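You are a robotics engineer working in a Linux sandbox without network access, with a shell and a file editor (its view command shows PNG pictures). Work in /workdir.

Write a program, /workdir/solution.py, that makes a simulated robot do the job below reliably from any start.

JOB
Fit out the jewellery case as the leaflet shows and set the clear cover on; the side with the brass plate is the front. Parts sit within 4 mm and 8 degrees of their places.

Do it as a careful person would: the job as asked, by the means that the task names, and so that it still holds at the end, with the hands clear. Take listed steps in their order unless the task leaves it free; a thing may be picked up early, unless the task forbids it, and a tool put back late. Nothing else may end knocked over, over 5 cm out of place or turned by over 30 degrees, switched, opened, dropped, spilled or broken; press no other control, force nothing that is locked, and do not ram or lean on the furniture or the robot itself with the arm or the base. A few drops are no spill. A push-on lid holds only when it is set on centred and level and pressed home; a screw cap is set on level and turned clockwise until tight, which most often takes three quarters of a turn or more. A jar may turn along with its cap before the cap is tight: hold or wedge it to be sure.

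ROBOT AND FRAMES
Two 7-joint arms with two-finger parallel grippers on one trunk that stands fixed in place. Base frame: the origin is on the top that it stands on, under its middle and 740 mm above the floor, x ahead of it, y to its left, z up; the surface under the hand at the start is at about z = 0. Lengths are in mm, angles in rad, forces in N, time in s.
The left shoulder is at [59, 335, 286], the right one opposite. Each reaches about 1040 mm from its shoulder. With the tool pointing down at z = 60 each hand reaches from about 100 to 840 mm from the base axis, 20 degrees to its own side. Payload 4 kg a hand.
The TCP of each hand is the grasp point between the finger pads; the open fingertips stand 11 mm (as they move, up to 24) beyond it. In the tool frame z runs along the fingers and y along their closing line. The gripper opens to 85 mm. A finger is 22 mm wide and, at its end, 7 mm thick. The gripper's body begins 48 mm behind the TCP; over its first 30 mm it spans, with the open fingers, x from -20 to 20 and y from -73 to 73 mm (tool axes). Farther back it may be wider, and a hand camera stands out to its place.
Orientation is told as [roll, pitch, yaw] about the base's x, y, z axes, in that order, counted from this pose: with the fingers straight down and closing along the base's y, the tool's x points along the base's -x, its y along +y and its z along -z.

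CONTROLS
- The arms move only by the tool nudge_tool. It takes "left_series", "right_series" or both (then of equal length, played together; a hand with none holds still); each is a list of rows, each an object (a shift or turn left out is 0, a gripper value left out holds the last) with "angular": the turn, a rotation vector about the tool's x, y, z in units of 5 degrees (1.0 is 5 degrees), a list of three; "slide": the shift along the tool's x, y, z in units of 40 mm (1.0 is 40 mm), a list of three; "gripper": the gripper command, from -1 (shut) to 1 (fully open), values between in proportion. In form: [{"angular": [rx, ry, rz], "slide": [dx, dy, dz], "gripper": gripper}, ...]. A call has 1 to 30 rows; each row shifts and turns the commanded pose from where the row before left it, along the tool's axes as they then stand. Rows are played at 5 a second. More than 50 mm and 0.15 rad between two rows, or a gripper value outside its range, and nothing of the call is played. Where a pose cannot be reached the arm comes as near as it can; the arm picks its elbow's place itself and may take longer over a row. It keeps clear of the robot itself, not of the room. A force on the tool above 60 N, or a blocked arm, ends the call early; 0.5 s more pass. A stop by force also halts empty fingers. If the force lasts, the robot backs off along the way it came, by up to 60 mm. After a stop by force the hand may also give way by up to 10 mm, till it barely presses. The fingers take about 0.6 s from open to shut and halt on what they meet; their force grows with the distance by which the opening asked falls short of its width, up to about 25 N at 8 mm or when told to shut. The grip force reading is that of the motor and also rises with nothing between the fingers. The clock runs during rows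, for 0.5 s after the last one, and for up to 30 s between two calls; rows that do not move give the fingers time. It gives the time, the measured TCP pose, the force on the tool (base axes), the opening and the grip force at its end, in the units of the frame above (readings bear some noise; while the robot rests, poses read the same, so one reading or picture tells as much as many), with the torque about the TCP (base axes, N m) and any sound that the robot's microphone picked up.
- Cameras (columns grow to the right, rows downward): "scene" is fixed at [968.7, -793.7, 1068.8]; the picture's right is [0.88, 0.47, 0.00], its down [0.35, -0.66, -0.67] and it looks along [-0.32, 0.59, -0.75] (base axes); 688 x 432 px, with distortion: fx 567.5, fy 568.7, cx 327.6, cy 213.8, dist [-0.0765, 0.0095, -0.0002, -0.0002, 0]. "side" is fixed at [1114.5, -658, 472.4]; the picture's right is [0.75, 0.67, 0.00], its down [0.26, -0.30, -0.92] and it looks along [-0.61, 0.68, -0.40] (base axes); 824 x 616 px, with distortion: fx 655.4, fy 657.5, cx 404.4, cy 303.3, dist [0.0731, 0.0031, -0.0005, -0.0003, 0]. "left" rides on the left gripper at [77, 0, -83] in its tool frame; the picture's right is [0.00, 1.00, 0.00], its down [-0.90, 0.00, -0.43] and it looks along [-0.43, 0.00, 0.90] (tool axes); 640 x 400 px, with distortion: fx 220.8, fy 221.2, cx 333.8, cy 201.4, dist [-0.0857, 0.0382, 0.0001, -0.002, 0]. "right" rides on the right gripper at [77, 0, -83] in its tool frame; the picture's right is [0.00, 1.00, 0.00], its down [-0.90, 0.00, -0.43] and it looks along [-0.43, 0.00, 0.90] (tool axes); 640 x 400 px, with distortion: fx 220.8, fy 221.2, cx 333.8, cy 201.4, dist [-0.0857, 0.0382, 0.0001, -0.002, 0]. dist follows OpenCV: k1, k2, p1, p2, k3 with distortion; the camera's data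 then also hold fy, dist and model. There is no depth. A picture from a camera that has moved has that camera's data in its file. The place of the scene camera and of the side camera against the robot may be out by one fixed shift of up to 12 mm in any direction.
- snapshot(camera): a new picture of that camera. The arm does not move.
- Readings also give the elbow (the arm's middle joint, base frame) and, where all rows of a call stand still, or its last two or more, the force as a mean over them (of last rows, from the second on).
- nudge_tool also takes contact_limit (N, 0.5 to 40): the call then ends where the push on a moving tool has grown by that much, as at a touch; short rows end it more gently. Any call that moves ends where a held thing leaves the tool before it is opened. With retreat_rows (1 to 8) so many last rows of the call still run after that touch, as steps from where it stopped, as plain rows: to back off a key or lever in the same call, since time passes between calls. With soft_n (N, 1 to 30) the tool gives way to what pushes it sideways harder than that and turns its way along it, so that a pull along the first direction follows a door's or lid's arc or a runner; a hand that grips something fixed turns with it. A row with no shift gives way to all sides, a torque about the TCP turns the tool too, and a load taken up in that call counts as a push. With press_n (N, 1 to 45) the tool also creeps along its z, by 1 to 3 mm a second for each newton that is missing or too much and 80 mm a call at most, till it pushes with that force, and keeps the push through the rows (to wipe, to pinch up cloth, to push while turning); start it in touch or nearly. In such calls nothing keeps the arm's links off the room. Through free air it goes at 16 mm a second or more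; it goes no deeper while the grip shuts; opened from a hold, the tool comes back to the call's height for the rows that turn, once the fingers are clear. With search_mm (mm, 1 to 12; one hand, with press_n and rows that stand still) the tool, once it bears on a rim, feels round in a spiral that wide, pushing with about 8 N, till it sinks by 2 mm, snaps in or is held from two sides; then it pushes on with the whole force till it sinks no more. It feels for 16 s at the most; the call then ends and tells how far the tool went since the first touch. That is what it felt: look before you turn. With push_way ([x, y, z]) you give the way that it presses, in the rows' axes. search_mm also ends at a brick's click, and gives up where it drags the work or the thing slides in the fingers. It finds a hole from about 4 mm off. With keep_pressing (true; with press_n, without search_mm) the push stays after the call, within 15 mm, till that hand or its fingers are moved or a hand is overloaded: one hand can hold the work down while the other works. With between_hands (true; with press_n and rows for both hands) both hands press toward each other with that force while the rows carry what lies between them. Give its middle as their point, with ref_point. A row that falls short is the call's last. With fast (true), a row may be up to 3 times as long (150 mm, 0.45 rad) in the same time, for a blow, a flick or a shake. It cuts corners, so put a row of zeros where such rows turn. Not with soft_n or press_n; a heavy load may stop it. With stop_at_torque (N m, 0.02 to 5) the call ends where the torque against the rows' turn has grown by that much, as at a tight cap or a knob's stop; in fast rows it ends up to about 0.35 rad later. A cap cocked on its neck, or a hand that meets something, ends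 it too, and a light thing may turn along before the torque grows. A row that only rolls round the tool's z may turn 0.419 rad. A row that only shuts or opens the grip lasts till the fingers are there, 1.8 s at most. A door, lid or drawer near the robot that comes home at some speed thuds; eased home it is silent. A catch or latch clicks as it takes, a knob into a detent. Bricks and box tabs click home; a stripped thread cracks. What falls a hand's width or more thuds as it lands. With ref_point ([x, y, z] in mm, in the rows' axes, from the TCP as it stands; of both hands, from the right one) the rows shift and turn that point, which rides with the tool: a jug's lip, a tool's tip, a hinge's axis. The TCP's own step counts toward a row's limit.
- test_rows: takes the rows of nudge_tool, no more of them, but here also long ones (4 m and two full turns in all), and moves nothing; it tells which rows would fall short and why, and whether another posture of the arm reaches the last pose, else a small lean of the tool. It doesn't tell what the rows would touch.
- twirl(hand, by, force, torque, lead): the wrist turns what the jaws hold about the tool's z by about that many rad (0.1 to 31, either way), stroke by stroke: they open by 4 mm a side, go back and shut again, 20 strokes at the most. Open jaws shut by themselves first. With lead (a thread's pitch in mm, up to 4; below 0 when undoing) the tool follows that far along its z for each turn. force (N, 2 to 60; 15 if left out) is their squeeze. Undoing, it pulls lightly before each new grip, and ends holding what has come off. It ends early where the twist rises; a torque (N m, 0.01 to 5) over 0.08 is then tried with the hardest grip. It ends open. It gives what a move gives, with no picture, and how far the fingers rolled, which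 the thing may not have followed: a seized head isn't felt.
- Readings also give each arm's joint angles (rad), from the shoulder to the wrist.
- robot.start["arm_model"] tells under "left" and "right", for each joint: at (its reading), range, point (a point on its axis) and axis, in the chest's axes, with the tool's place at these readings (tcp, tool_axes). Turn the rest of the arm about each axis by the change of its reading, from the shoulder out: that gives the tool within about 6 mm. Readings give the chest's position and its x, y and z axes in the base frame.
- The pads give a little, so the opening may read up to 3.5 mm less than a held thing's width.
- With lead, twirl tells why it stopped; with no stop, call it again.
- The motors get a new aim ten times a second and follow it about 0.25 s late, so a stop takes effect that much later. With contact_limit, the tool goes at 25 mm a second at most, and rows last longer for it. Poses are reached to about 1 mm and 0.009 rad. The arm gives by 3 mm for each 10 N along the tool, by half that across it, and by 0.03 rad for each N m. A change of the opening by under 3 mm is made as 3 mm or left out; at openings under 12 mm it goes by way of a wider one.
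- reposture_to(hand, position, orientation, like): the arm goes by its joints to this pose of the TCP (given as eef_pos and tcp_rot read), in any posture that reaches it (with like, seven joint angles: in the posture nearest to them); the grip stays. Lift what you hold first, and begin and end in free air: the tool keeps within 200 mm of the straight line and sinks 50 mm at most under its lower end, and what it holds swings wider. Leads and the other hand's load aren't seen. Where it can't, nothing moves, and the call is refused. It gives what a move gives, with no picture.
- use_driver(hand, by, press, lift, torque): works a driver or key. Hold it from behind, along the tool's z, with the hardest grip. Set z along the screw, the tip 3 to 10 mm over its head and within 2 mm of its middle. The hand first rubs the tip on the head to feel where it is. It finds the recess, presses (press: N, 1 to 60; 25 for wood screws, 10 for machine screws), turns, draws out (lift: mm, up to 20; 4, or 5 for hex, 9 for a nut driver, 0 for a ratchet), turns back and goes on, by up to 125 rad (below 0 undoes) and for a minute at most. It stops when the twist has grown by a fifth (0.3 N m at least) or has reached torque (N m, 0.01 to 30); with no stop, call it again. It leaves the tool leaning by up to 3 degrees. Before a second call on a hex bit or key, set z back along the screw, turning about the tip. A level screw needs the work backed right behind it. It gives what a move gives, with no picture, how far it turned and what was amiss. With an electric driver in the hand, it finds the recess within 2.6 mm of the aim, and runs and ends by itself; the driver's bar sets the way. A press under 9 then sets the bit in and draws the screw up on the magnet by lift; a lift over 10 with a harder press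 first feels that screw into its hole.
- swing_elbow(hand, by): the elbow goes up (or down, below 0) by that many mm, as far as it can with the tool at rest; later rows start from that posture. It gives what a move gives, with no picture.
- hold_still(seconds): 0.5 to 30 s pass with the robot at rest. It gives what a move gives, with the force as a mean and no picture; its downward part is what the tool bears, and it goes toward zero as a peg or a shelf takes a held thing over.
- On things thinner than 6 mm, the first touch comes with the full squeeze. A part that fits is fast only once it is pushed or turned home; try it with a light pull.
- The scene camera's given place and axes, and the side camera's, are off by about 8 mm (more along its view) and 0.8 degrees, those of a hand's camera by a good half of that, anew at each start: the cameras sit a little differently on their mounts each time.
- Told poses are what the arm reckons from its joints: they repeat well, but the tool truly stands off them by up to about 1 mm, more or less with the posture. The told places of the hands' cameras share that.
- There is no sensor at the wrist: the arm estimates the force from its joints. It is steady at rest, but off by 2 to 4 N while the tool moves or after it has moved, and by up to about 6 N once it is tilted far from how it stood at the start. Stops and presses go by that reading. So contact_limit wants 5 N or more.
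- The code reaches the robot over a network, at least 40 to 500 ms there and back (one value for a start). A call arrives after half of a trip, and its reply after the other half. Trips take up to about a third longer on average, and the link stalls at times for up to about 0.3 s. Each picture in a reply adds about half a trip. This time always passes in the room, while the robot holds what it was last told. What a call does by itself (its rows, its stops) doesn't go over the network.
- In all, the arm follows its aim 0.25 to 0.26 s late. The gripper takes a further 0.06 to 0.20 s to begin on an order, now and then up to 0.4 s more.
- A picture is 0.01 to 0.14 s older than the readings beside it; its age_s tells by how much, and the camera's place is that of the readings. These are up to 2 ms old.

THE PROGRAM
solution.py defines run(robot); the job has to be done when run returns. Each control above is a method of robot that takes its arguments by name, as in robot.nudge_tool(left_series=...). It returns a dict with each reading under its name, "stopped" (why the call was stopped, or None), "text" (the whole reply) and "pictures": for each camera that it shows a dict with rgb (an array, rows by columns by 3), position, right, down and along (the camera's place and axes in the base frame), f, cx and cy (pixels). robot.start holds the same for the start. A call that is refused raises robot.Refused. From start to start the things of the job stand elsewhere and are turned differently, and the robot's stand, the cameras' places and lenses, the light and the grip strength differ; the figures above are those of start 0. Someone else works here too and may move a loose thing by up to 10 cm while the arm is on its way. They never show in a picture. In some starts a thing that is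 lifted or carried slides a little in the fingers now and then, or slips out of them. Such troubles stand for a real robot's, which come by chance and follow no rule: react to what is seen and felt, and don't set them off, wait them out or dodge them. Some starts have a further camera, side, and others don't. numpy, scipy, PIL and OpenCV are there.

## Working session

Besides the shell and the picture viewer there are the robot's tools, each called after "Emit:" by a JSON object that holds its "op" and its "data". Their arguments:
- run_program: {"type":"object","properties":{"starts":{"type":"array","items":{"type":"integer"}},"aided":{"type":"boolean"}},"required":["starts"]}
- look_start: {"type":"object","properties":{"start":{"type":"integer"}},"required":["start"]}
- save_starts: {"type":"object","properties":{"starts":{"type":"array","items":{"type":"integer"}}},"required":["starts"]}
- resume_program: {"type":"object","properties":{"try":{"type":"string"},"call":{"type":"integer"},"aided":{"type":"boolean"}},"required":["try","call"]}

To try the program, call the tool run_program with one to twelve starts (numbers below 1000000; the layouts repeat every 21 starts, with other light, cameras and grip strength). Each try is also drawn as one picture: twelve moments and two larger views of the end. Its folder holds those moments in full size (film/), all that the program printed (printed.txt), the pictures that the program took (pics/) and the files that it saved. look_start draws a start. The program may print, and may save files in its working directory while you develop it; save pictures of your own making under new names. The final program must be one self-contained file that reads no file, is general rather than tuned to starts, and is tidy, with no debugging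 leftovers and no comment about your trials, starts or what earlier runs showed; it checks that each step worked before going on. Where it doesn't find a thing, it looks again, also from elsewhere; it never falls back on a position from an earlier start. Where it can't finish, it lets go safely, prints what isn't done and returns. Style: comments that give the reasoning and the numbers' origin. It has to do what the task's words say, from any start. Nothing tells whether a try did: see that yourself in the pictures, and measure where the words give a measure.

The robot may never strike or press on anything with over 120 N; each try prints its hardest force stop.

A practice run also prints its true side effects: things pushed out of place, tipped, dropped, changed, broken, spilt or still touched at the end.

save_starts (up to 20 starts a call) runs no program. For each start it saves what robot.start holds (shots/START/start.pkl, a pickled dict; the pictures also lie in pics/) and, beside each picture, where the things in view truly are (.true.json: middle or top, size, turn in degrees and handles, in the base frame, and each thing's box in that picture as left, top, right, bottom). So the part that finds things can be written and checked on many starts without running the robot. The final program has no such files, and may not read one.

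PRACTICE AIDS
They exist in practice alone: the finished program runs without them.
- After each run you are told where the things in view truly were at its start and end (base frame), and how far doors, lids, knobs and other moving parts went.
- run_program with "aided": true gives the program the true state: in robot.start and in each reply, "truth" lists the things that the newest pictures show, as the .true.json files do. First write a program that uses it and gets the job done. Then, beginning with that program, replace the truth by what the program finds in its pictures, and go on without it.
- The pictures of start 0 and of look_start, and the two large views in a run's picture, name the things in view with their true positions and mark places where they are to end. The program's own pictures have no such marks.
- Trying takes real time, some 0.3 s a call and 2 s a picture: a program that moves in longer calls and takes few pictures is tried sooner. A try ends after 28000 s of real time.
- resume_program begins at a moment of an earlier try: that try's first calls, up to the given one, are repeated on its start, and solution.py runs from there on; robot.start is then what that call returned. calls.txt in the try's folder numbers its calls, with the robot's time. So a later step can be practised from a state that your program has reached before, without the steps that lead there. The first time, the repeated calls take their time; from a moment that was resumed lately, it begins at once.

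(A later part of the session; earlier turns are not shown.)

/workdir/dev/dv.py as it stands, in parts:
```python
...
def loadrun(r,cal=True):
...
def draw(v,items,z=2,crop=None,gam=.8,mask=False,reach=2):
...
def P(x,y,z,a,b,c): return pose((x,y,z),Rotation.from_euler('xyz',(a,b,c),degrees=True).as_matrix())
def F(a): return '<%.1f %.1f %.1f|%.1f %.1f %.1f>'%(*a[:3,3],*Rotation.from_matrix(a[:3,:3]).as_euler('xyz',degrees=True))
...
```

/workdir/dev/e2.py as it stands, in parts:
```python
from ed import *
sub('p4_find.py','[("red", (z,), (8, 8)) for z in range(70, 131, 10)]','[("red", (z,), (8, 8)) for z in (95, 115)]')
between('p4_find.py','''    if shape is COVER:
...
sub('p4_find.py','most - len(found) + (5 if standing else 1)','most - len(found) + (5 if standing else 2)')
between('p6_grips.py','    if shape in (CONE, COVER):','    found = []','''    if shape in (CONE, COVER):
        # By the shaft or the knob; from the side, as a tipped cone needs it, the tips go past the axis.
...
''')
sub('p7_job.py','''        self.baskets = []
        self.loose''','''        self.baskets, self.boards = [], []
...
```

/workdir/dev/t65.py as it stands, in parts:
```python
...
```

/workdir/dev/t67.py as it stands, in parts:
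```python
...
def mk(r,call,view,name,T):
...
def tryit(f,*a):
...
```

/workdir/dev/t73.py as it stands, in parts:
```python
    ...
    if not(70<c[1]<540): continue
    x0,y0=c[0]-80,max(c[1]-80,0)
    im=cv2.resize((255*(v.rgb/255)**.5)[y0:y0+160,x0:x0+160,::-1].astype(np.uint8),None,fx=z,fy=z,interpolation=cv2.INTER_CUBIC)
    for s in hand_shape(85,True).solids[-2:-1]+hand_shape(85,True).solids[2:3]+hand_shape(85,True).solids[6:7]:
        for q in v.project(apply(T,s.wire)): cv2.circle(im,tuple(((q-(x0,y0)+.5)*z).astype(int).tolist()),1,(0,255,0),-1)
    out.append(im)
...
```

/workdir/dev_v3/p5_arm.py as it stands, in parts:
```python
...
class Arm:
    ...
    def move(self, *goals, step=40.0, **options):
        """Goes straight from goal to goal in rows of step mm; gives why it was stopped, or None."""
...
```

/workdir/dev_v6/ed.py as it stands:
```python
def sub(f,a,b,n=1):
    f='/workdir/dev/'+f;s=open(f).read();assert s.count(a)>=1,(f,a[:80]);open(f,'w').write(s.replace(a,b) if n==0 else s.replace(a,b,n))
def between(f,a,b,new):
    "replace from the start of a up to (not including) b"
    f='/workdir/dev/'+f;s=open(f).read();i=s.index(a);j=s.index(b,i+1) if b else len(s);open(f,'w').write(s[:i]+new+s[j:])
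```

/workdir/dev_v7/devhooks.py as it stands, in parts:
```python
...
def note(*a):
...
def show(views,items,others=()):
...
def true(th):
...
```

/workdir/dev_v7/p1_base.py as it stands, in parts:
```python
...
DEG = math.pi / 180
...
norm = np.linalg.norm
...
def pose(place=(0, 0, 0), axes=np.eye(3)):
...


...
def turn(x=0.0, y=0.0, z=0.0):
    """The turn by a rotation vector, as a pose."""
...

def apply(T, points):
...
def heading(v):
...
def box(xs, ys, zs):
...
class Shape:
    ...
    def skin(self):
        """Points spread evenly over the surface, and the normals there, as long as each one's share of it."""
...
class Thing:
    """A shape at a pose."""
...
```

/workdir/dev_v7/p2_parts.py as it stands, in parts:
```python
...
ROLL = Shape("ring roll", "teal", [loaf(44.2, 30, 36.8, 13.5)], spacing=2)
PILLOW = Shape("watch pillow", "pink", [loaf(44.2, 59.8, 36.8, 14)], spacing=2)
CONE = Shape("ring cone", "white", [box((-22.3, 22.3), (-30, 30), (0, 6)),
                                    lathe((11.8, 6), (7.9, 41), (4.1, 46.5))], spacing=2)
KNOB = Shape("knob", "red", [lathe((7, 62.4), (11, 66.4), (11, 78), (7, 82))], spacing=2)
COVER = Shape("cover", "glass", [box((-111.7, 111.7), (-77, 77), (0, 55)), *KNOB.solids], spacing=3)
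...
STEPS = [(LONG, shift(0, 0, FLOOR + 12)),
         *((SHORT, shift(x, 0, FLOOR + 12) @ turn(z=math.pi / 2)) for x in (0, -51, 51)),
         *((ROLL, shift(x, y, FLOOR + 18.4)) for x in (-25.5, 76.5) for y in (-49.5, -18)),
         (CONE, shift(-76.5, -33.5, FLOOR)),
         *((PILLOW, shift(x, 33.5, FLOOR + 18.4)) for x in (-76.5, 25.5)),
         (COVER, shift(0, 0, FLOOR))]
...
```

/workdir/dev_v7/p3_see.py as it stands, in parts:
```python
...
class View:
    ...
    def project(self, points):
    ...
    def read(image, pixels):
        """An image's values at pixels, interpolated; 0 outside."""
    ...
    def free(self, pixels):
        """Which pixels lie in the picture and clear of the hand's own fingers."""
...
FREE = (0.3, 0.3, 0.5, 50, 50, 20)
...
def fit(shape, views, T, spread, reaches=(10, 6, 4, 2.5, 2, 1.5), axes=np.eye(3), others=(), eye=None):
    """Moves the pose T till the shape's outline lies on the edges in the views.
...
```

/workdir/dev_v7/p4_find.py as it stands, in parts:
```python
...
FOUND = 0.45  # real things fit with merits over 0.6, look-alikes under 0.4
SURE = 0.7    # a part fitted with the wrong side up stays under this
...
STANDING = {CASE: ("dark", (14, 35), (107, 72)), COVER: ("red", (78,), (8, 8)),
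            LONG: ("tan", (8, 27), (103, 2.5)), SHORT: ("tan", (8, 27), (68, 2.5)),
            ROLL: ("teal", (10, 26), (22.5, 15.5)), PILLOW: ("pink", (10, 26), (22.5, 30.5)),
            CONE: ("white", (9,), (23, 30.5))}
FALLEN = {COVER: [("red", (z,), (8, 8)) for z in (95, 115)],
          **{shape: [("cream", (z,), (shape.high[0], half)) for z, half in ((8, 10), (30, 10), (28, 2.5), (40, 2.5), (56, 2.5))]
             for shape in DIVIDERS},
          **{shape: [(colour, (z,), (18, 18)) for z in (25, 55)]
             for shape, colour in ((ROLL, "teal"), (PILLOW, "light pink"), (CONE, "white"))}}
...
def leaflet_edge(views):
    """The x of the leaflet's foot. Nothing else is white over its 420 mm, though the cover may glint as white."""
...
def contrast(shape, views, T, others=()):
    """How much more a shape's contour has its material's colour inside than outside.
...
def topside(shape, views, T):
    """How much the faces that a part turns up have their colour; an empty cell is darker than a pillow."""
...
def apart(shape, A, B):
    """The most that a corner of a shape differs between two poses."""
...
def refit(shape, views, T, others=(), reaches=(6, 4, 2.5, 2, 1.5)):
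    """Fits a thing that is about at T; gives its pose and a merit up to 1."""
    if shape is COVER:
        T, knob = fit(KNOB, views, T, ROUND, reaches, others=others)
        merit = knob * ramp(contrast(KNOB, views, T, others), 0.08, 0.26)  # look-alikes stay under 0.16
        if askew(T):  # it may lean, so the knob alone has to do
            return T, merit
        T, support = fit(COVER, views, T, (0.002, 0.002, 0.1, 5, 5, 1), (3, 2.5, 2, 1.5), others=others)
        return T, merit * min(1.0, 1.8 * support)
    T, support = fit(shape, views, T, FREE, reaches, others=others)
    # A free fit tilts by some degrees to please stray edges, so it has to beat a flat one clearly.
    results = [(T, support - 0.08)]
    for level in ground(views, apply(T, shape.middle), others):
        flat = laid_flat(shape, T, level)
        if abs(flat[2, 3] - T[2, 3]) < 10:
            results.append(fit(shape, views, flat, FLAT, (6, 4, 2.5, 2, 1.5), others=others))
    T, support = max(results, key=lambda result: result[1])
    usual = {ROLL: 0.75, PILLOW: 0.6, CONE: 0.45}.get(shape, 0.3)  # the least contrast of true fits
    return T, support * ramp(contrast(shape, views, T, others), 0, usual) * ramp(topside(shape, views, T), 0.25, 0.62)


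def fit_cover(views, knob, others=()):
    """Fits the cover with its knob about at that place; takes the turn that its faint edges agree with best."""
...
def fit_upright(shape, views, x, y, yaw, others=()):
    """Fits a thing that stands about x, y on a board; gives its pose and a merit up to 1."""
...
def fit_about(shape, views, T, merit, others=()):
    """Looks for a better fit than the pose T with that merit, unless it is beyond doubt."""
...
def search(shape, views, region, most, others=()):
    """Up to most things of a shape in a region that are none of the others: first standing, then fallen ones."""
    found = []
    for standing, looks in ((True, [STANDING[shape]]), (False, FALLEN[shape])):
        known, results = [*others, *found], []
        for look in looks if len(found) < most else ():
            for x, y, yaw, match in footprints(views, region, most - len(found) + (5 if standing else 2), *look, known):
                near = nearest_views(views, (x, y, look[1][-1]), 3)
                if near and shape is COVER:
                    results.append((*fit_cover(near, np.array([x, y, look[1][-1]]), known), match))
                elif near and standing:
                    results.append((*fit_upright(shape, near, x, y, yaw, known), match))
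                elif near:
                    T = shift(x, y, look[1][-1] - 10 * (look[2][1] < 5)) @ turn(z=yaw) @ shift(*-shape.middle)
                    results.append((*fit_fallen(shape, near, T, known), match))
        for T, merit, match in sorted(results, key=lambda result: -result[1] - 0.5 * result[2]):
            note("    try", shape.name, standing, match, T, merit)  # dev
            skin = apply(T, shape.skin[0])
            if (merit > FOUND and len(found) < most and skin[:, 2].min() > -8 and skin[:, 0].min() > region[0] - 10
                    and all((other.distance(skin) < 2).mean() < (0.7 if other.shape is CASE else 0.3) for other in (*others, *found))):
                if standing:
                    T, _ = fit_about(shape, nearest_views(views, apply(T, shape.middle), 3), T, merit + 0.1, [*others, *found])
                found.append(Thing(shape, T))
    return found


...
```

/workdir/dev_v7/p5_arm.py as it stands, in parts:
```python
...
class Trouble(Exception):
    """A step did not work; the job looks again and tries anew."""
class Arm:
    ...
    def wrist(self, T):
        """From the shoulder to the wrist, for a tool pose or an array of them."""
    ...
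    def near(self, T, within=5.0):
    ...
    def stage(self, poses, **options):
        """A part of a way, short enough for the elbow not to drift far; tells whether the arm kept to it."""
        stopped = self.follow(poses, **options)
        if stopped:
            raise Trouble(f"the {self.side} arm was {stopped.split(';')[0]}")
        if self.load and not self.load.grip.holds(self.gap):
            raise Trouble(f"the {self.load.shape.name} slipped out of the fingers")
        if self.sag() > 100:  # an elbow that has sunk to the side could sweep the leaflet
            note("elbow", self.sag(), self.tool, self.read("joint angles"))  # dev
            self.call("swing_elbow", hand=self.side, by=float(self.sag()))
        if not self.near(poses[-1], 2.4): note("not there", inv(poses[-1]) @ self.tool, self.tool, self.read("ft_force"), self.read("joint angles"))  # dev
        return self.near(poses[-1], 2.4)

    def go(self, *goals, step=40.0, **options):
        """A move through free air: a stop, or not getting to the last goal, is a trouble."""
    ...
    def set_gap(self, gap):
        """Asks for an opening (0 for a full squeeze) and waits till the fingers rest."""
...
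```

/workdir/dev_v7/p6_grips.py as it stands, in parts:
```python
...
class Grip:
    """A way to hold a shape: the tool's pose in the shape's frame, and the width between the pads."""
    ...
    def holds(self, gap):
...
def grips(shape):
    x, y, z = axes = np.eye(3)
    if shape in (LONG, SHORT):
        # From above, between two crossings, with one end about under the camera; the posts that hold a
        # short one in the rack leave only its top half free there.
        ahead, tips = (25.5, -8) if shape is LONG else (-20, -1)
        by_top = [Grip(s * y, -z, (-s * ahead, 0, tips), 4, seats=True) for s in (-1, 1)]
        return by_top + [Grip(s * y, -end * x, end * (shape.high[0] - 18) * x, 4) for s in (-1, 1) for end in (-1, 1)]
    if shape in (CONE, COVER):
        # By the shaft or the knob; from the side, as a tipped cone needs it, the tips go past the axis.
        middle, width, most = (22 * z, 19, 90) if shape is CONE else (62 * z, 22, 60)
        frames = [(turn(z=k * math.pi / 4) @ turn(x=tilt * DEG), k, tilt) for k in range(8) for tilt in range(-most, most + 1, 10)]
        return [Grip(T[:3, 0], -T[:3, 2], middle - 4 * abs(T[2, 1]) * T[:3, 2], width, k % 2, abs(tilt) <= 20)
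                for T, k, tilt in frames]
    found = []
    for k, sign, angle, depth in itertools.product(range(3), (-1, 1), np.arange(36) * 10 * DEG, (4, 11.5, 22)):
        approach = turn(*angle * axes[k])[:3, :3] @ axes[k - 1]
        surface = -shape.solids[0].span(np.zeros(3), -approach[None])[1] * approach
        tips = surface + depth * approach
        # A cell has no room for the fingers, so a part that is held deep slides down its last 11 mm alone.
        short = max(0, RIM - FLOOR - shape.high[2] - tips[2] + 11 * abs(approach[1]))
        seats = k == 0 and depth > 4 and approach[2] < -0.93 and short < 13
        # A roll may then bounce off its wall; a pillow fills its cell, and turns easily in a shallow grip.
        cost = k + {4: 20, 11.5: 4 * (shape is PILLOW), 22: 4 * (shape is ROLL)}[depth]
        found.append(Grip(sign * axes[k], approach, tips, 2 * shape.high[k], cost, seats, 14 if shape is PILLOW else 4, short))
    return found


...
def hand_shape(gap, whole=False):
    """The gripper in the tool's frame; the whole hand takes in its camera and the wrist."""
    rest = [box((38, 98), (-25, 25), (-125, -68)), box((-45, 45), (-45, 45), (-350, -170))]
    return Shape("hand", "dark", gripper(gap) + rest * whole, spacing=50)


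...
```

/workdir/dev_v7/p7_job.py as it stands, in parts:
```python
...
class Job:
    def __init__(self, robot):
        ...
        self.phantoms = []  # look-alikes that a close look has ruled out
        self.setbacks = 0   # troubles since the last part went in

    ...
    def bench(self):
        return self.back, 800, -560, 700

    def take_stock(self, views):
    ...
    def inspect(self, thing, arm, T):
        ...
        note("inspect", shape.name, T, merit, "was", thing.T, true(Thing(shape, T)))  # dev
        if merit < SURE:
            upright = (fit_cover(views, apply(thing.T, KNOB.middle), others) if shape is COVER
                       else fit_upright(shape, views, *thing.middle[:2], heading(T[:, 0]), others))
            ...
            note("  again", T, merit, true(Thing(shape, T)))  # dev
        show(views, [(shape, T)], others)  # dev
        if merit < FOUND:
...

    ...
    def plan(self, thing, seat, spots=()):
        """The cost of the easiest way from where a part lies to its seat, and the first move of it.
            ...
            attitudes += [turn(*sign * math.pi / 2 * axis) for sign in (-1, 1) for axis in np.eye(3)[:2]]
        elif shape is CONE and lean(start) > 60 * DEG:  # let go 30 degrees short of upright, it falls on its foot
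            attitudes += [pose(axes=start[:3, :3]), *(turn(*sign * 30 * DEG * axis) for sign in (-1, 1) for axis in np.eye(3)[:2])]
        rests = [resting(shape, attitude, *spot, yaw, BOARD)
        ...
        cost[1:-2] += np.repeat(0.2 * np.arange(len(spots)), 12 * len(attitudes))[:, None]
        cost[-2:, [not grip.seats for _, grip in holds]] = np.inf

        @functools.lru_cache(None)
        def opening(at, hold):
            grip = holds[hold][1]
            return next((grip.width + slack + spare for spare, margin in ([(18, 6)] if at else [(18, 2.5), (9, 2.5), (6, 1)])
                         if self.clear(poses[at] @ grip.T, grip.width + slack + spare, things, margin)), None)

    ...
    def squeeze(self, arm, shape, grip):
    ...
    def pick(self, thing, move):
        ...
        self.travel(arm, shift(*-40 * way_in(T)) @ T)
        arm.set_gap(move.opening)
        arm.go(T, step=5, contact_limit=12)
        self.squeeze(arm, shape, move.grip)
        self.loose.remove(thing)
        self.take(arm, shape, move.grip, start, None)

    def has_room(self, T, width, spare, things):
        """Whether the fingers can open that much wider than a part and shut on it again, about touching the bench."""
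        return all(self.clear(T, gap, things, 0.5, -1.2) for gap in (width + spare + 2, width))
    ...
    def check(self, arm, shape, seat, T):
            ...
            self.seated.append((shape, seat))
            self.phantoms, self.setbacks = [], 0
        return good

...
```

```bash
cd /workdir/dev; python3 - <<'E'
from ed import *
sub('p6_grips.py','''    """The gripper in the tool's frame; the whole hand takes in its camera and the wrist."""
    rest = [box((38, 98), (-25, 25), (-125, -68)), box((-45, 45), (-45, 45), (-350, -170))]
''','''    """The gripper in the tool's frame; the whole hand takes in its knuckles, its camera, the box opposite and the wrist."""
    rest = [box((-20, 20), (-73, 73), (-112, -80)), box((38, 98), (-25, 25), (-125, -68)),
            box((-60, -38), (-20, 20), (-132, -82)), box((-45, 45), (-45, 45), (-350, -170))]
''')
E
sed -i 's/for s in hand_shape(85,True).solids.*:$/for s in hand_shape(85,True).solids:/; s/(q-(x0,y0)+.5)\*z)/(q-(x0,y0)+.5)*z+((42,-30),(-22,-42))[len(out)])/; s/c\[0\]-80,max/c[0]-70,max/' t73.py; python3 t73.py
```

```text
(no output)
```

View /workdir/v/a.png

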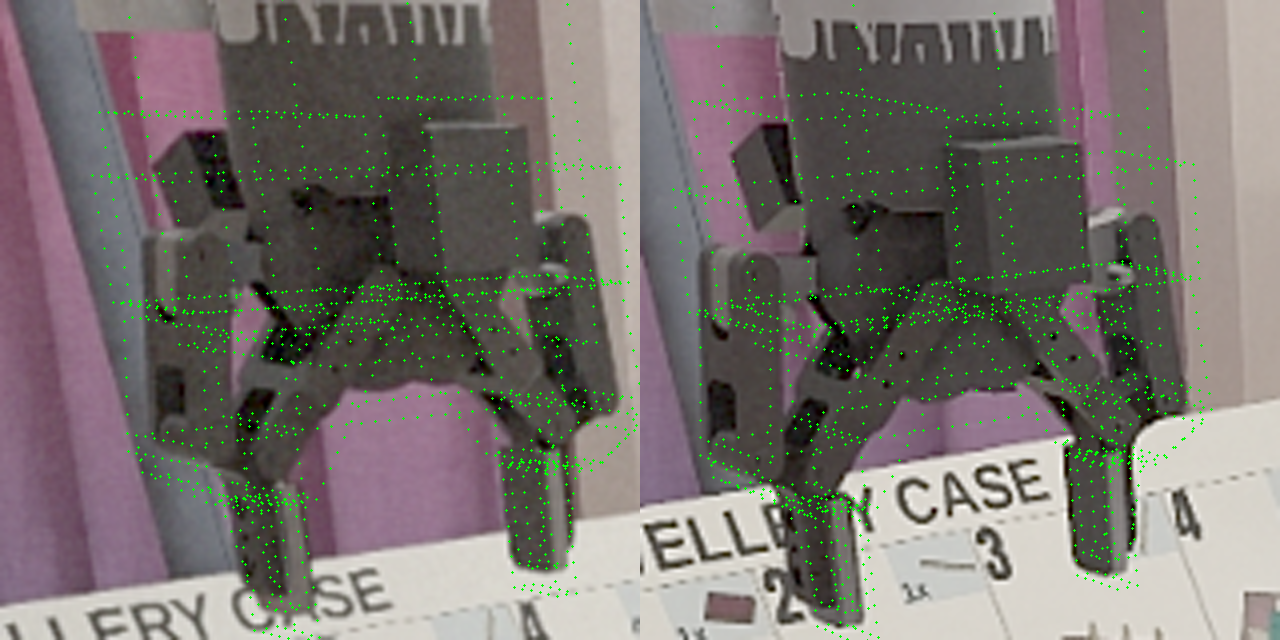

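```bash
cd /workdir; sed -i 's/(-112, -80)/(-104, -80)/' dev/p6_grips.py; for r in 25 31 35 36 37; do awk '/DROP ring cone/{f=1} f' runs/027_start$r/log.txt | grep "inspect ring cone" | cut -c1-170 | head -3; done; cd dev; cat > t75.py <<'E'
from t65 import *
import re
for r in ('027_start29','027_start32','027_start34','025_start63','025_start64'):
    L=open(f'/workdir/runs/{r}/log.txt').read().splitlines();V,eyes,_=loadrun(r);n=0
    for i,l in enumerate(L):
        m=re.search(r'inspect ring cone <(\S+) (\S+) (\S+)\|(\S+) (\S+) (\S+)> (\S+).*tilt (\d+)/(\d+)',l)
        if m and int(m[9])>90 and abs(int(m[8])-int(m[9]))<8 and n<2:
            n+=1;ks=[int(x.split('view')[1]) for x in L[i+1:i+6] if 'pic s' in x][:3];vs=[V[k] for k in ks];T=P(*map(float,m.groups()[:6]))
            T,s=fit(CONE,vs,T,FREE,(2,1.5));print(r,ks,m[7],'support %.2f contrast %.2f top %.2f'%(s,contrast(CONE,vs,T),topside(CONE,vs,T)))
            if n==1 and r[:3]=='027': globals().setdefault('ims',[]).append(np.hstack([draw(v,[(CONE,T)],3,(140,110)) for v in vs]))
cv2.imwrite('/workdir/v/a.png',np.vstack(ims))
E
python3 t75.py
```

```text
766 2072s inspect ring cone <440.2 -16.1 40.8|-38.5 38.2 -151.7> 0.77 was <439.9 -16.2 39.5|-38.5 37.4 -151.4> ERR(-1 -0 1|-1 tilt 52/52)
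616 1941s inspect ring cone <668.2 118.0 38.0|-0.0 -0.0 174.3> 0.82 was <670.2 116.9 38.0|-0.0 0.0 174.0> ERR(-1 -1 1|0 tilt 0/0)
928 2590s inspect ring cone <523.4 -141.3 9.8|1.3 -4.3 75.3> 0.76 was <523.6 -140.4 9.8|1.3 -5.1 75.3> ERR(-1 1 1|-1 tilt 5/5)
568 1352s inspect ring cone <675.3 50.1 5.8|6.9 3.1 153.6> 0.80 was <675.8 50.9 5.0|6.8 3.0 154.8> ERR(-1 0 1|-0 tilt 8/8)
682 1993s inspect ring cone <539.4 -135.5 1.6|-0.4 0.0 96.2> 0.84 was <539.0 -135.2 0.0|0.0 0.0 96.3> ERR(0 -1 1|0 tilt 0/0)
027_start29 [142, 143, 144] 0.57 support 0.65 contrast 0.45 top 1.00
027_start29 [155, 156, 157] 0.64 support 0.77 contrast 0.42 top 1.00
027_start32 [136, 137, 138] 0.46 support 0.71 contrast 0.33 top 1.00
027_start32 [149, 150, 151] 0.45 support 0.59 contrast 0.40 top 0.99
027_start34 [142, 143, 144] 0.59 support 0.73 contrast 0.40 top 0.99
027_start34 [166, 167, 168] 0.55 support 0.70 contrast 0.39 top 1.00
025_start63 [138, 139, 140] 0.70 support 0.78 contrast 0.56 top 1.00
025_start63 [151, 152, 153] 0.68 support 0.77 contrast 0.64 top 1.00
025_start64 [173, 174, 175] 0.61 support 0.71 contrast 0.43 top 1.00
```

View /workdir/v/a.png

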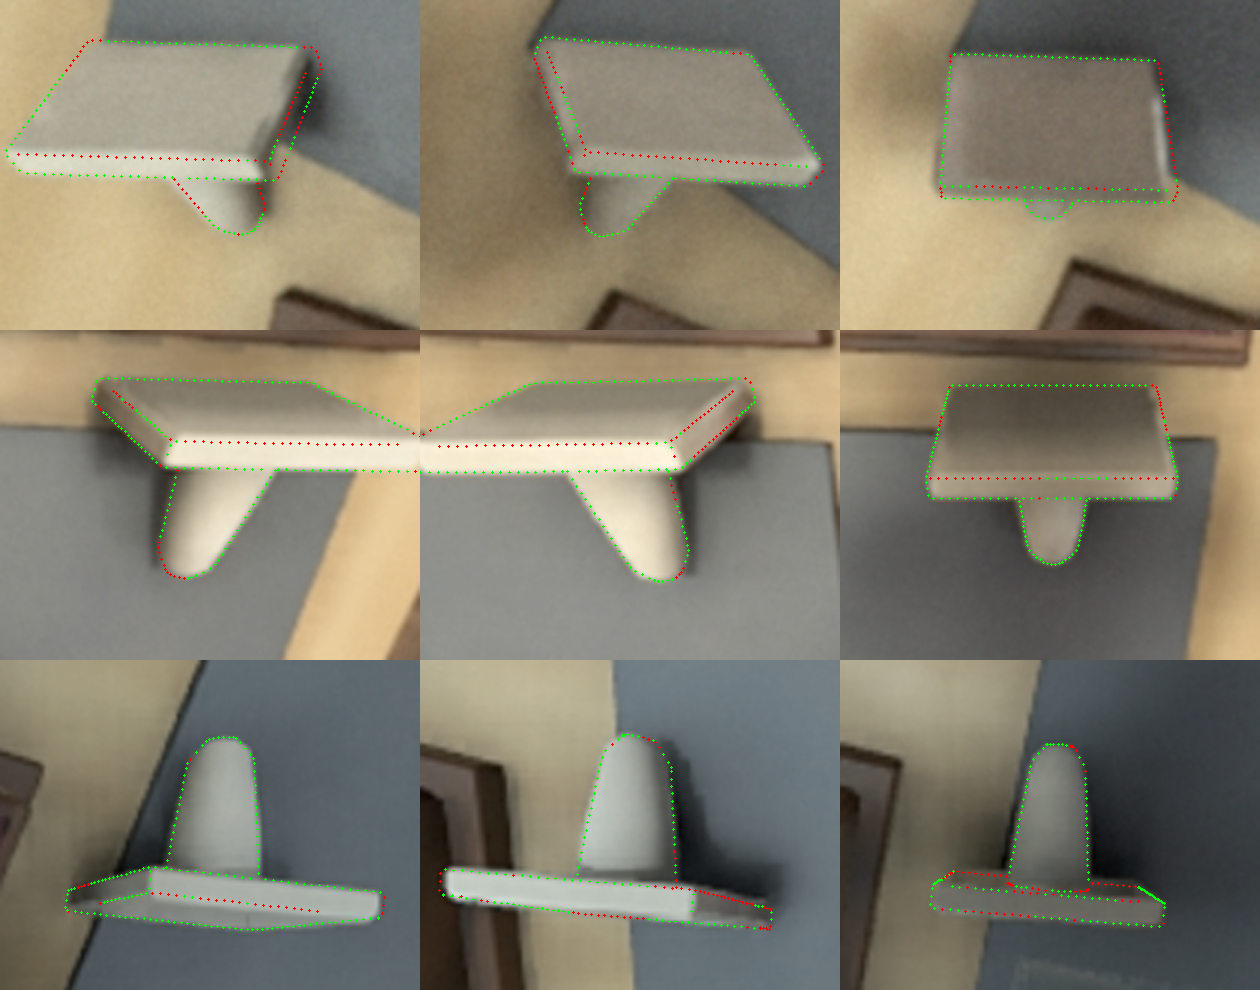

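```bash
cd /workdir/dev; python3 - <<'E'
from ed import *
between('p6_grips.py','    if shape in (CONE, COVER):','    found = []\n    for k, sign','''    if shape in (CONE, COVER):
        # By the shaft or the knob, with the tips past its axis; a tipped cone by the edges of its foot.
        middle, width = (22 * z, 19) if shape is CONE else (62 * z, 22)
        frames = [(turn(z=k * math.pi / 4) @ turn(x=tilt * DEG), k, abs(tilt)) for k in range(8) for tilt in range(-140, 141, 10)]
        return [Grip(T[:3, 0], -T[:3, 2], middle - 4 * abs(T[2, 1]) * T[:3, 2], width, k % 2, tilt <= 20) if tilt <= 60 else
                Grip(T[:3, 0], -T[:3, 2], 3 * z, 2 * abs(T[:3, 0]) @ shape.high)
                for T, k, tilt in frames if tilt <= 60 or shape is CONE and k % 2 == 0]
''')
sub('p7_job.py','''  # let go 30 degrees short of upright, it falls on its foot
            attitudes += [pose(axes=start[:3, :3]), *(turn(*sign * 30 * DEG * axis)''','''  # let go 40 degrees short of upright, it falls on its foot
            attitudes += [pose(axes=start[:3, :3]), *(turn(*sign * 40 * DEG * axis)''')
sub('p7_job.py','''            grip = holds[hold][1]
''','''            grip, around = holds[hold][1], [Thing(shape, poses[at]), *things]
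''')
sub('p7_job.py','grip.width + slack + spare, things, margin)), None)','grip.width + slack + spare, around, margin)), None)')
sub('p4_find.py','''    usual = {ROLL: 0.75, PILLOW: 0.6, CONE: 0.45}.get(shape, 0.3)  # the least contrast of true fits
''','''    # The least contrast of true fits; a tipped cone lies in its own shade.
    usual = {ROLL: 0.75, PILLOW: 0.6, CONE: 0.45 if T[2, 2] > 0 else 0.33}.get(shape, 0.3)
''')
sub('p4_find.py','''            skin = apply(T, shape.skin[0])
            if (merit''','''            skin = apply(T, (KNOB if shape is COVER else shape).skin[0])
            if (merit''')
E
cat > t76.py <<'E'
from t67 import *
for r,call,view,T,spots in [('025_start63',615,138,P(542.6,-196.5,35.1,121.3,.4,-3.4),[[540,-332],[374,270],[558,-300],[388,236],[522,-300],[532,344]]),
      ('025_start63',670,151,P(584.3,-202.7,29.4,179.6,-67.1,-124.9),[[542,-316],[376,270],[522,-346],[528,-282],[558,-352],[388,236]]),
      ('025_start64',752,173,P(440.2,79.8,23.9,-178.9,66.3,177.2),[[478,466],[626,-146],[626,-110],[626,-74],[626,-38],[506,532],[492,432]]),
      ('027_start29',651,142,P(665.2,-157.2,28.5,174.5,-58.4,122),[[630,-274],[630,-332],[476,270],[620,-240],[490,236]]),
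      ('027_start32',580,136,P(556.6,-138.9,24.5,-177.6,-75.4,-89.3),[[540,-290],[540,-254],[540,-330],[382,254]]),
      ('027_start34',648,142,P(593.6,24.3,30,178.5,-66.1,8.2),[[630,-142],[630,-106],[634,-70],[478,470],[648,-36]])]:
    job,th=mk(r,call,view,'ring cone',T);seat=STEPS[8][1]
    tryit(lambda: (lambda c,m:(c,m and (m.opening,m.grip.width)))(*job.plan(th,seat,spots)))
for r,ks,T in (('027_start36',(201,202,203),P(532.2,-84.8,22.9,-.5,0,90.4)),('027_start35',(270,271,272),P(477.8,-289.2,7.1,.1,0,90.1))):
    V,_,_=loadrun(r);vs=[V[k] for k in ks]
    T1,m=refit(COVER,vs,T,(),(12,8,6,4,2.5,2,1.5));print(F(T1),m)
    for TT in (T,T1):
        T2,m=fit_cover(vs,apply(TT,KNOB.middle));print('  ',F(T2),m)
E
python3 t76.py | cut -c1-420
```

```text
025_start63 615 ring cone <542.6 -196.5 35.1|121.3 0.4 -3.4>
      plan 38.0 [[right <542.6 -196.5 35.1|121.3 0.4 -3.4> <541.5 -216.3 47.3|179.4 51.3 -93.9>] [right <369.0 270.0 25.3|40.0 0.0 90.0> <359.9 270.0 46.7|180.0 -30.0 -0.0>] [left <369.0 270.0 25.3|40.0 0.0 90.0> <398.8 270.0 60.9|180.0 40.0 -0.0>] [left <595.7 24.8 12.1|0.0 -0.0 3.7> <595.7 24.7 58.5|-180.0 0.0 -86.3>]]
    -> (np.float64(38.00130587987098), (np.float64(50.6), np.float64(44.6)))
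    0.2s
025_start63 670 ring cone <584.3 -202.7 29.4|179.6 -67.1 -124.9>
      plan 48.7 [[right <584.3 -202.7 29.4|179.6 -67.1 -124.9> <582.2 -205.8 47.3|-179.8 -2.9 54.7>] [right <548.6 -317.6 29.2|179.6 -67.1 145.1> <545.5 -315.5 47.1|-179.8 -2.9 -35.3>] [left <548.6 -317.6 29.2|179.6 -67.1 145.1> <540.3 -311.8 45.6|-179.8 -22.9 -35.3>] [left <376.0 262.0 20.3|0.0 -40.0 -90.0> <376.0 249.3 34.9|-180.0 50.0 -90.0>] [left <376.0 262.0 20.3|0.0 -40.0 -90.0> <376.0 284.1 58.9|180.0 20.0 90
    -> (np.float64(48.67028037841099), (np.float64(78.0), np.float64(60.00000000000001)))
    0.3s
025_start64 752 ring cone <440.2 79.8 23.9|-178.9 66.3 177.2>
      plan 51.5 [[right <440.2 79.8 23.9|-178.9 66.3 177.2> <444.2 79.7 41.7|179.6 3.7 -3.8>] [right <640.3 -118.5 29.7|-178.9 66.3 -32.8> <636.9 -116.4 47.5|179.6 3.7 146.2>] [left <640.3 -118.5 29.7|-178.9 66.3 -32.8> <631.6 -112.8 46.0|-179.5 -23.7 -34.0>] [left <488.0 425.1 20.3|0.0 40.0 60.0> <481.7 414.1 34.9|-180.0 50.0 -120.0>] [left <488.0 425.1 20.3|0.0 40.0 60.0> <502.9 451.0 55.9|180.0 40.0 60.0>] [left <
    -> (np.float64(51.50807181398282), (np.float64(66.0), np.float64(60.00000000000001)))
    0.3s
027_start29 651 ring cone <665.2 -157.2 28.5|174.5 -58.4 122.0>
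      plan 53.7 [[right <665.2 -157.2 28.5|174.5 -58.4 122.0> <658.8 -146.4 43.2|176.6 31.4 115.6>] [right <480.0 263.1 20.3|0.0 -40.0 -60.0> <486.3 252.1 34.9|180.0 -50.0 120.0>] [left <480.0 263.1 20.3|0.0 -40.0 -60.0> <472.9 275.3 59.1|180.0 0.0 -60.0>] [left <480.0 276.9 20.3|-0.0 -40.0 60.0> <472.9 264.7 59.1|180.0 0.0 60.0>] [left <480.0 276.9 20.3|-0.0 -40.0 60.0> <467.0 254.4 57.8|180.0 30.0 -120.0>] [left <5
    -> (np.float64(53.708034089044375), (np.float64(66.0), np.float64(60.00000000000001)))
    0.3s
027_start32 580 ring cone <556.6 -138.9 24.5|-177.6 -75.4 -89.3>
      plan 36.8 [[right <556.6 -138.9 24.5|-177.6 -75.4 -89.3> <557.2 -152.6 39.4|-179.3 34.6 -86.6>] [right <374.0 254.0 20.3|0.0 -40.0 180.0> <366.4 254.0 39.1|180.0 -30.0 -0.0>] [left <374.0 254.0 20.3|0.0 -40.0 180.0> <400.0 254.0 57.8|180.0 30.0 -0.0>] [left <561.3 -83.0 12.3|0.0 0.0 90.3> <561.3 -78.8 57.7|180.0 -10.0 -89.7>]]
    -> (np.float64(36.82115658040459), (np.float64(78.0), np.float64(60.0)))
    0.2s
027_start34 648 ring cone <593.6 24.3 30.0|178.5 -66.1 8.2>
      plan 52.7 [[left <593.6 24.3 30.0|178.5 -66.1 8.2> <597.6 25.0 47.8|179.4 3.9 6.8>] [left <469.9 483.5 29.8|178.5 -66.1 -51.8> <472.4 480.3 47.6|179.4 3.9 -53.2>] [left <469.9 483.5 29.8|178.5 -66.1 -51.8> <479.5 470.8 42.4|179.2 43.9 -53.8>] [left <622.0 -142.0 20.3|0.0 -40.0 180.0> <614.4 -142.0 39.1|180.0 -30.0 -0.0>] [right <622.0 -142.0 20.3|0.0 -40.0 180.0> <644.1 -142.0 58.9|180.0 20.0 -0.0>] [right <573
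    -> (np.float64(52.69338914021322), (np.float64(78.0), np.float64(60.00000000000001)))
    0.2s
<535.8 -88.0 7.0|-0.5 -0.0 91.8> 0.35570291777188334
   <535.8 -88.1 18.4|-0.0 0.0 86.0> 0.04922986804292752
   <535.9 -88.2 4.8|-0.0 -0.2 77.4> 0.967948717948718
<478.6 -288.0 6.4|0.1 0.0 88.9> 0.7137879951717326
   <478.7 -288.2 6.5|0.0 0.0 85.4> 0.9615384615384616
   <478.7 -288.2 6.5|0.0 0.0 85.4> 0.9615384615384616
```

```bash
cd /workdir/dev; cat > t77.py <<'E'
from dv import *
out=[]
for r in ('026_start11','026_start5','024_start27','024_start60'):
    V,eyes,_=loadrun(r);vs=V[:8];back=leaflet_edge(vs)
    x,y=np.meshgrid(np.arange(200,900,2.5),np.arange(-750,850,2.5));tot=np.zeros(x.shape+(3,));c=np.zeros(x.shape)
    for v in vs:
        px=v.project(np.stack([x,y,0*x],-1));w=v.free(px)/(1+(np.hypot(x-v.pose[0,3],y-v.pose[1,3])/150)**6);tot+=w[...,None]*v.read(v.rgb,px);c+=w
    im=np.ascontiguousarray((tot/np.maximum(c,1e-9)[...,None]).transpose(1,0,2)[:,:,::-1].astype(np.uint8))
    for xx in (back,700,800): cv2.line(im,(0,int((xx-200)/2.5)),(640,int((xx-200)/2.5)),(0,0,255),1)
    for yy in (-560,700): cv2.line(im,(int((yy+750)/2.5),0),(int((yy+750)/2.5),280),(0,0,255),1)
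    out.append(im)
cv2.imwrite('/workdir/v/a.png',np.vstack([np.hstack(out[:2]),np.hstack(out[2:])]))
E
python3 t77.py
```

```text
(no output)
```

View /workdir/v/a.png

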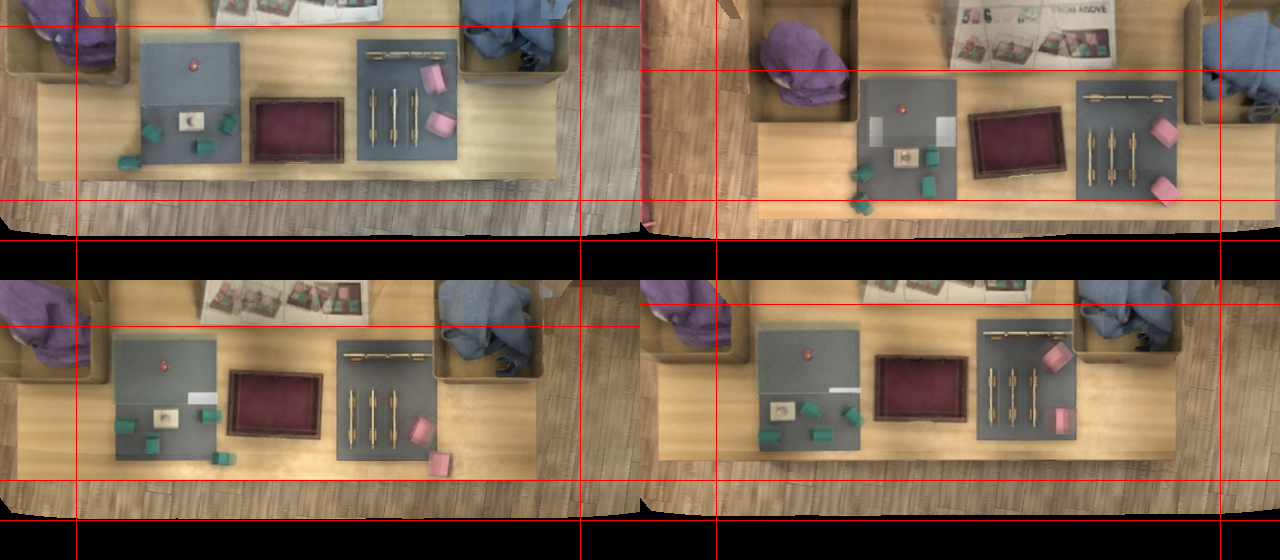

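```bash
cd /workdir/dev; python3 - <<'E'
from ed import *
sub('p7_job.py','''        return self.back, 800, -560, 700
''','''        """The x and y bounds of where to search; the bench ends 385 mm ahead of the leaflet."""
        return self.back, self.back + 395, -560, 700
''')
between('p7_job.py','''        if merit < SURE:
            upright = (fit_cover''','        show(views, [(shape, T)], others)','''        if shape is COVER:  # some degrees off, half of its faint edges still fit
            T, merit = max((T, merit), fit_cover(views, apply(T, KNOB.middle), others), key=lambda result: result[1])
            note("  turned", T, merit, true(Thing(shape, T)))  # dev
        elif merit < SURE:
            upright = fit_upright(shape, views, *thing.middle[:2], heading(T[:, 0]), others)
            T, merit = fit_about(shape, views, *max((T, merit), upright, key=lambda result: result[1]), others)
            note("  again", T, merit, true(Thing(shape, T)))  # dev
''')
sub('p4_find.py','''    found = []
    for standing, looks in ((True, [STANDING[shape]]), (False, FALLEN[shape])):
        known, results = [*others, *found], []
''','''    found, results = [], []
    for standing, looks, least in ((True, [STANDING[shape]], 0.6), (False, FALLEN[shape], FOUND)):
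        known = [*others, *found]
''')
sub('p4_find.py','if (merit > FOUND and len(found) < most','if (merit > least and len(found) < most')
sub('p5_arm.py','''        return self.near(poses[-1], 2.4)
''','''        if not self.near(poses[-1], 2.4) and norm(self.read("ft_force")) > 9:  # the reading strays by up to 6 N
            raise Trouble(f"the {self.side} hand bears on something")
        return self.near(poses[-1], 2.4)
''')
sub('p7_job.py','''        self.setbacks = 0   # troubles''','''        self.failed = []    # tool poses at which a grip came to nothing
        self.setbacks = 0   # troubles''')
sub('p7_job.py','''        cost[-2:, [not grip.seats for _, grip in holds]] = np.inf
''','''        cost[-2:, [not grip.seats for _, grip in holds]] = np.inf
        for T in self.failed:
            cost[0] += 15 * np.tile([apart(hand_shape(40), T, tool) < 60 for tool in tools[0]], 2)
''')
sub('p7_job.py','''        arm.set_gap(move.opening)
        arm.go(T, step=5, contact_limit=12)
        self.squeeze(arm, shape, move.grip)
''','''        arm.set_gap(move.opening)
        try:
            arm.go(T, step=5, contact_limit=12)
            self.squeeze(arm, shape, move.grip)
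        except Trouble:
            self.failed.append(T)
            raise
''')
sub('p7_job.py','self.phantoms, self.setbacks = [], 0','self.phantoms, self.failed, self.setbacks = [], [], 0')
E
sed -n '/^def search/,/^def sits/p' p4_find.py; grep -n "not there\|STOP" -r ../runs/027_start35/log.txt | grep -v "as was asked" | cut -c1-200 | head; grep -n -B12 -A3 "TROUBLE the right arm was stopped in row 9" ../runs/027_start35/log.txt | cut -c1-220;  grep -n -B8 -A1 "TROUBLE the long divider is not" ../runs/027_start31/log.txt | cut -c1-220
```

```text
def search(shape, views, region, most, others=()):
    """Up to most things of a shape in a region that are none of the others: first standing, then fallen ones."""
    found, results = [], []
    for standing, looks, least in ((True, [STANDING[shape]], 0.6), (False, FALLEN[shape], FOUND)):
        known = [*others, *found]
        for look in looks if len(found) < most else ():
            for x, y, yaw, match in footprints(views, region, most - len(found) + (5 if standing else 2), *look, known):
                near = nearest_views(views, (x, y, look[1][-1]), 3)
                if near and shape is COVER:
                    results.append((*fit_cover(near, np.array([x, y, look[1][-1]]), known), match))
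                elif near and standing:
                    results.append((*fit_upright(shape, near, x, y, yaw, known), match))
                elif near:
                    T = shift(x, y, look[1][-1] - 10 * (look[2][1] < 5)) @ turn(z=yaw) @ shift(*-shape.middle)
                    results.append((*fit_fallen(shape, near, T, known), match))
        for T, merit, match in sorted(results, key=lambda result: -result[1] - 0.5 * result[2]):
            note("    try", shape.name, standing, match, T, merit)  # dev
            skin = apply(T, (KNOB if shape is COVER else shape).skin[0])
            if (merit > least and len(found) < most and skin[:, 2].min() > -8 and skin[:, 0].min() > region[0] - 10
                    and all((other.distance(skin) < 2).mean() < (0.7 if other.shape is CASE else 0.3) for other in (*others, *found))):
                if standing:
                    T, _ = fit_about(shape, nearest_views(views, apply(T, shape.middle), 3), T, merit + 0.1, [*others, *found])
                found.append(Thing(shape, T))
    return found


def sits(shape, views, seat, others):
171:189 681s not there <-2.3 0.4 2.2|-0.0 0.1 -0.0> <469.9 0.5 79.8|-179.8 -0.2 3.6> [-0.7  0.  -1.1] [ 0.7  0.8  0.1  1.5 -0.1  0.9 -0.7]
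188:217 725s STOP stopped in row 2 (left hand): the held thing left the tool <474.5 229.2 95.7|180.0 -0.2 -0.3> 0.00 [ 0.6  1.3 -2. ] [274.2 275.9 644.2]
268:298 919s STOP stopped in row 2 (left hand): the held thing left the tool <474.9 178.4 94.5|180.0 0.1 -0.3> 0.00 [ 0.2 -1.6 -1.4] [280.1 259.1 636.9]
463:530 1463s not there <-1.2 -1.7 -1.5|0.3 0.1 -0.0> <561.7 -137.6 321.1|168.4 -8.8 -35.7> [ 1.   0.5 -0.3] [ 0.6  0.9 -0.2  0.4 -0.   1.6 -0.1]
509:599 1689s STOP stopped in row 2 (right hand): the held thing left the tool <518.4 -54.6 123.3|-179.2 29.1 93.6> 0.00 [-0.5  1.   1. ] [ 393.8 -178.   492. ]
568:707 1998s not there <-1.6 1.3 -2.1|0.1 0.0 -0.1> <496.5 -330.7 323.3|-179.9 0.0 0.1> [-0.6  1.6 -1.5] [-0.2  0.3 -0.2  1.4  0.1  1.4 -0.1]
582:727 2034s STOP stopped in row 1 (right hand): the held thing left the tool <504.4 81.8 93.3|179.7 0.2 2.9> 0.00 [-2.   0.5 -0.6] [ 322. -129.  546.]
735:977 2738s not there <2.5 0.4 -0.2|0.1 -0.2 0.0> <428.5 391.4 320.3|-179.9 0.1 3.5> [ 1.6 -0.4  0.4] [ 0.2  0.2  0.4  1.6 -0.1  1.3  0.2]
795:1066 2978s not there <-0.5 0.2 3.8|0.5 -0.2 0.0> <459.6 18.0 90.3|-179.5 10.2 4.2> [ 1.5 -0.6  0.5] [ 0.6  0.8  0.1  1.4 -0.2  1.1 -0.6]
360-401 1144s     pic s057 view 96
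361-401 1144s ==== 5 ring roll
362-401 1144s   plan 10.13 
363-401 1144s   plan 12.22 
364-401 1144s   plan 11.08 
365-410 1159s inspect ring roll <559.0 -253.5 24.4|-0.0 0.0 89.1> 0.70 was <559.5 -253.0 24.4|0.0 0.0 90.3> ERR(-1 0 -1|-1 tilt 0/0)
366-410 1166s   again <559.0 -253.5 24.4|-0.0 0.0 89.1> 0.70 ERR(-1 0 -1|-1 tilt 0/0)
367-410 1166s     pic s058 view 97
368-410 1167s     pic s059 view 98
369-410 1167s     pic s060 view 99
370-410 1167s   plan 10.13 
371-414 1178s STOP stopped in row 9 (right hand): the force on the tool changed by as much as was asked <558.9 -250.5 59.9|-179.3 -0.1 -0.5> 63.60 [0.9 0.9 1. ] [ 371.  -429.2  551. ]
372:414 1178s TROUBLE the right arm was stopped in row 9 (right hand): the force on the tool changed by as much as was asked 
373-442 1230s   find case [0.88 0.88 0.26 0.27 0.22] <0.9 -0.1 -0.4|-0.0 0.1 -0.1> ERR(-1 2 -0|-0 tilt 0/0)
374-442 1231s boards [<449.4 265.3 -0.0|-0.0 -0.0 -0.3> <449.4 -283.9 -0.0|0.0 -0.0 0.0>] baskets [<265.6 -534.1 0.0|0.0 -0.0 -0.0> <266.1 517.9 -0.0|-0.0 0.0 -0.1>]
375-442 1236s     try cover True 0.29 <382.1 -283.5 5.1|0.0 0.1 89.9> 0.89
122-127 523s found watch pillow <705.9 587.4 21.0|8.3 -6.3 128.8> ERR(-1 1 -3|-0 tilt 10/9)
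123-127 523s found watch pillow <548.1 550.4 22.6|-1.4 -2.0 89.1> ERR(-1 0 -2|-1 tilt 2/0)
124-127 523s ==== 0 long divider
125-140 587s inspect long divider <401.2 -61.7 18.0|-180.0 -0.0 91.4> 0.00 was <399.1 -75.3 18.0|-180.0 -0.0 89.8> ERR(-137 -338 6|65 tilt 180/0)
126-140 589s   again <389.0 -85.3 8.0|-90.0 -0.0 89.8> 0.19 ERR(-149 -361 -4|64 tilt 90/0)
127-140 589s     pic s005 view 30
128-140 589s     pic s006 view 31
129-140 589s     pic s007 view 32
130:140 589s TROUBLE the long divider is not where it was 
131-169 653s   find case [0.70 0.70 0.13 0.24 0.02] <-0.1 0.2 -0.3|0.0 0.0 -0.0> ERR(-2 -1 -0|-0 tilt 0/0)
```

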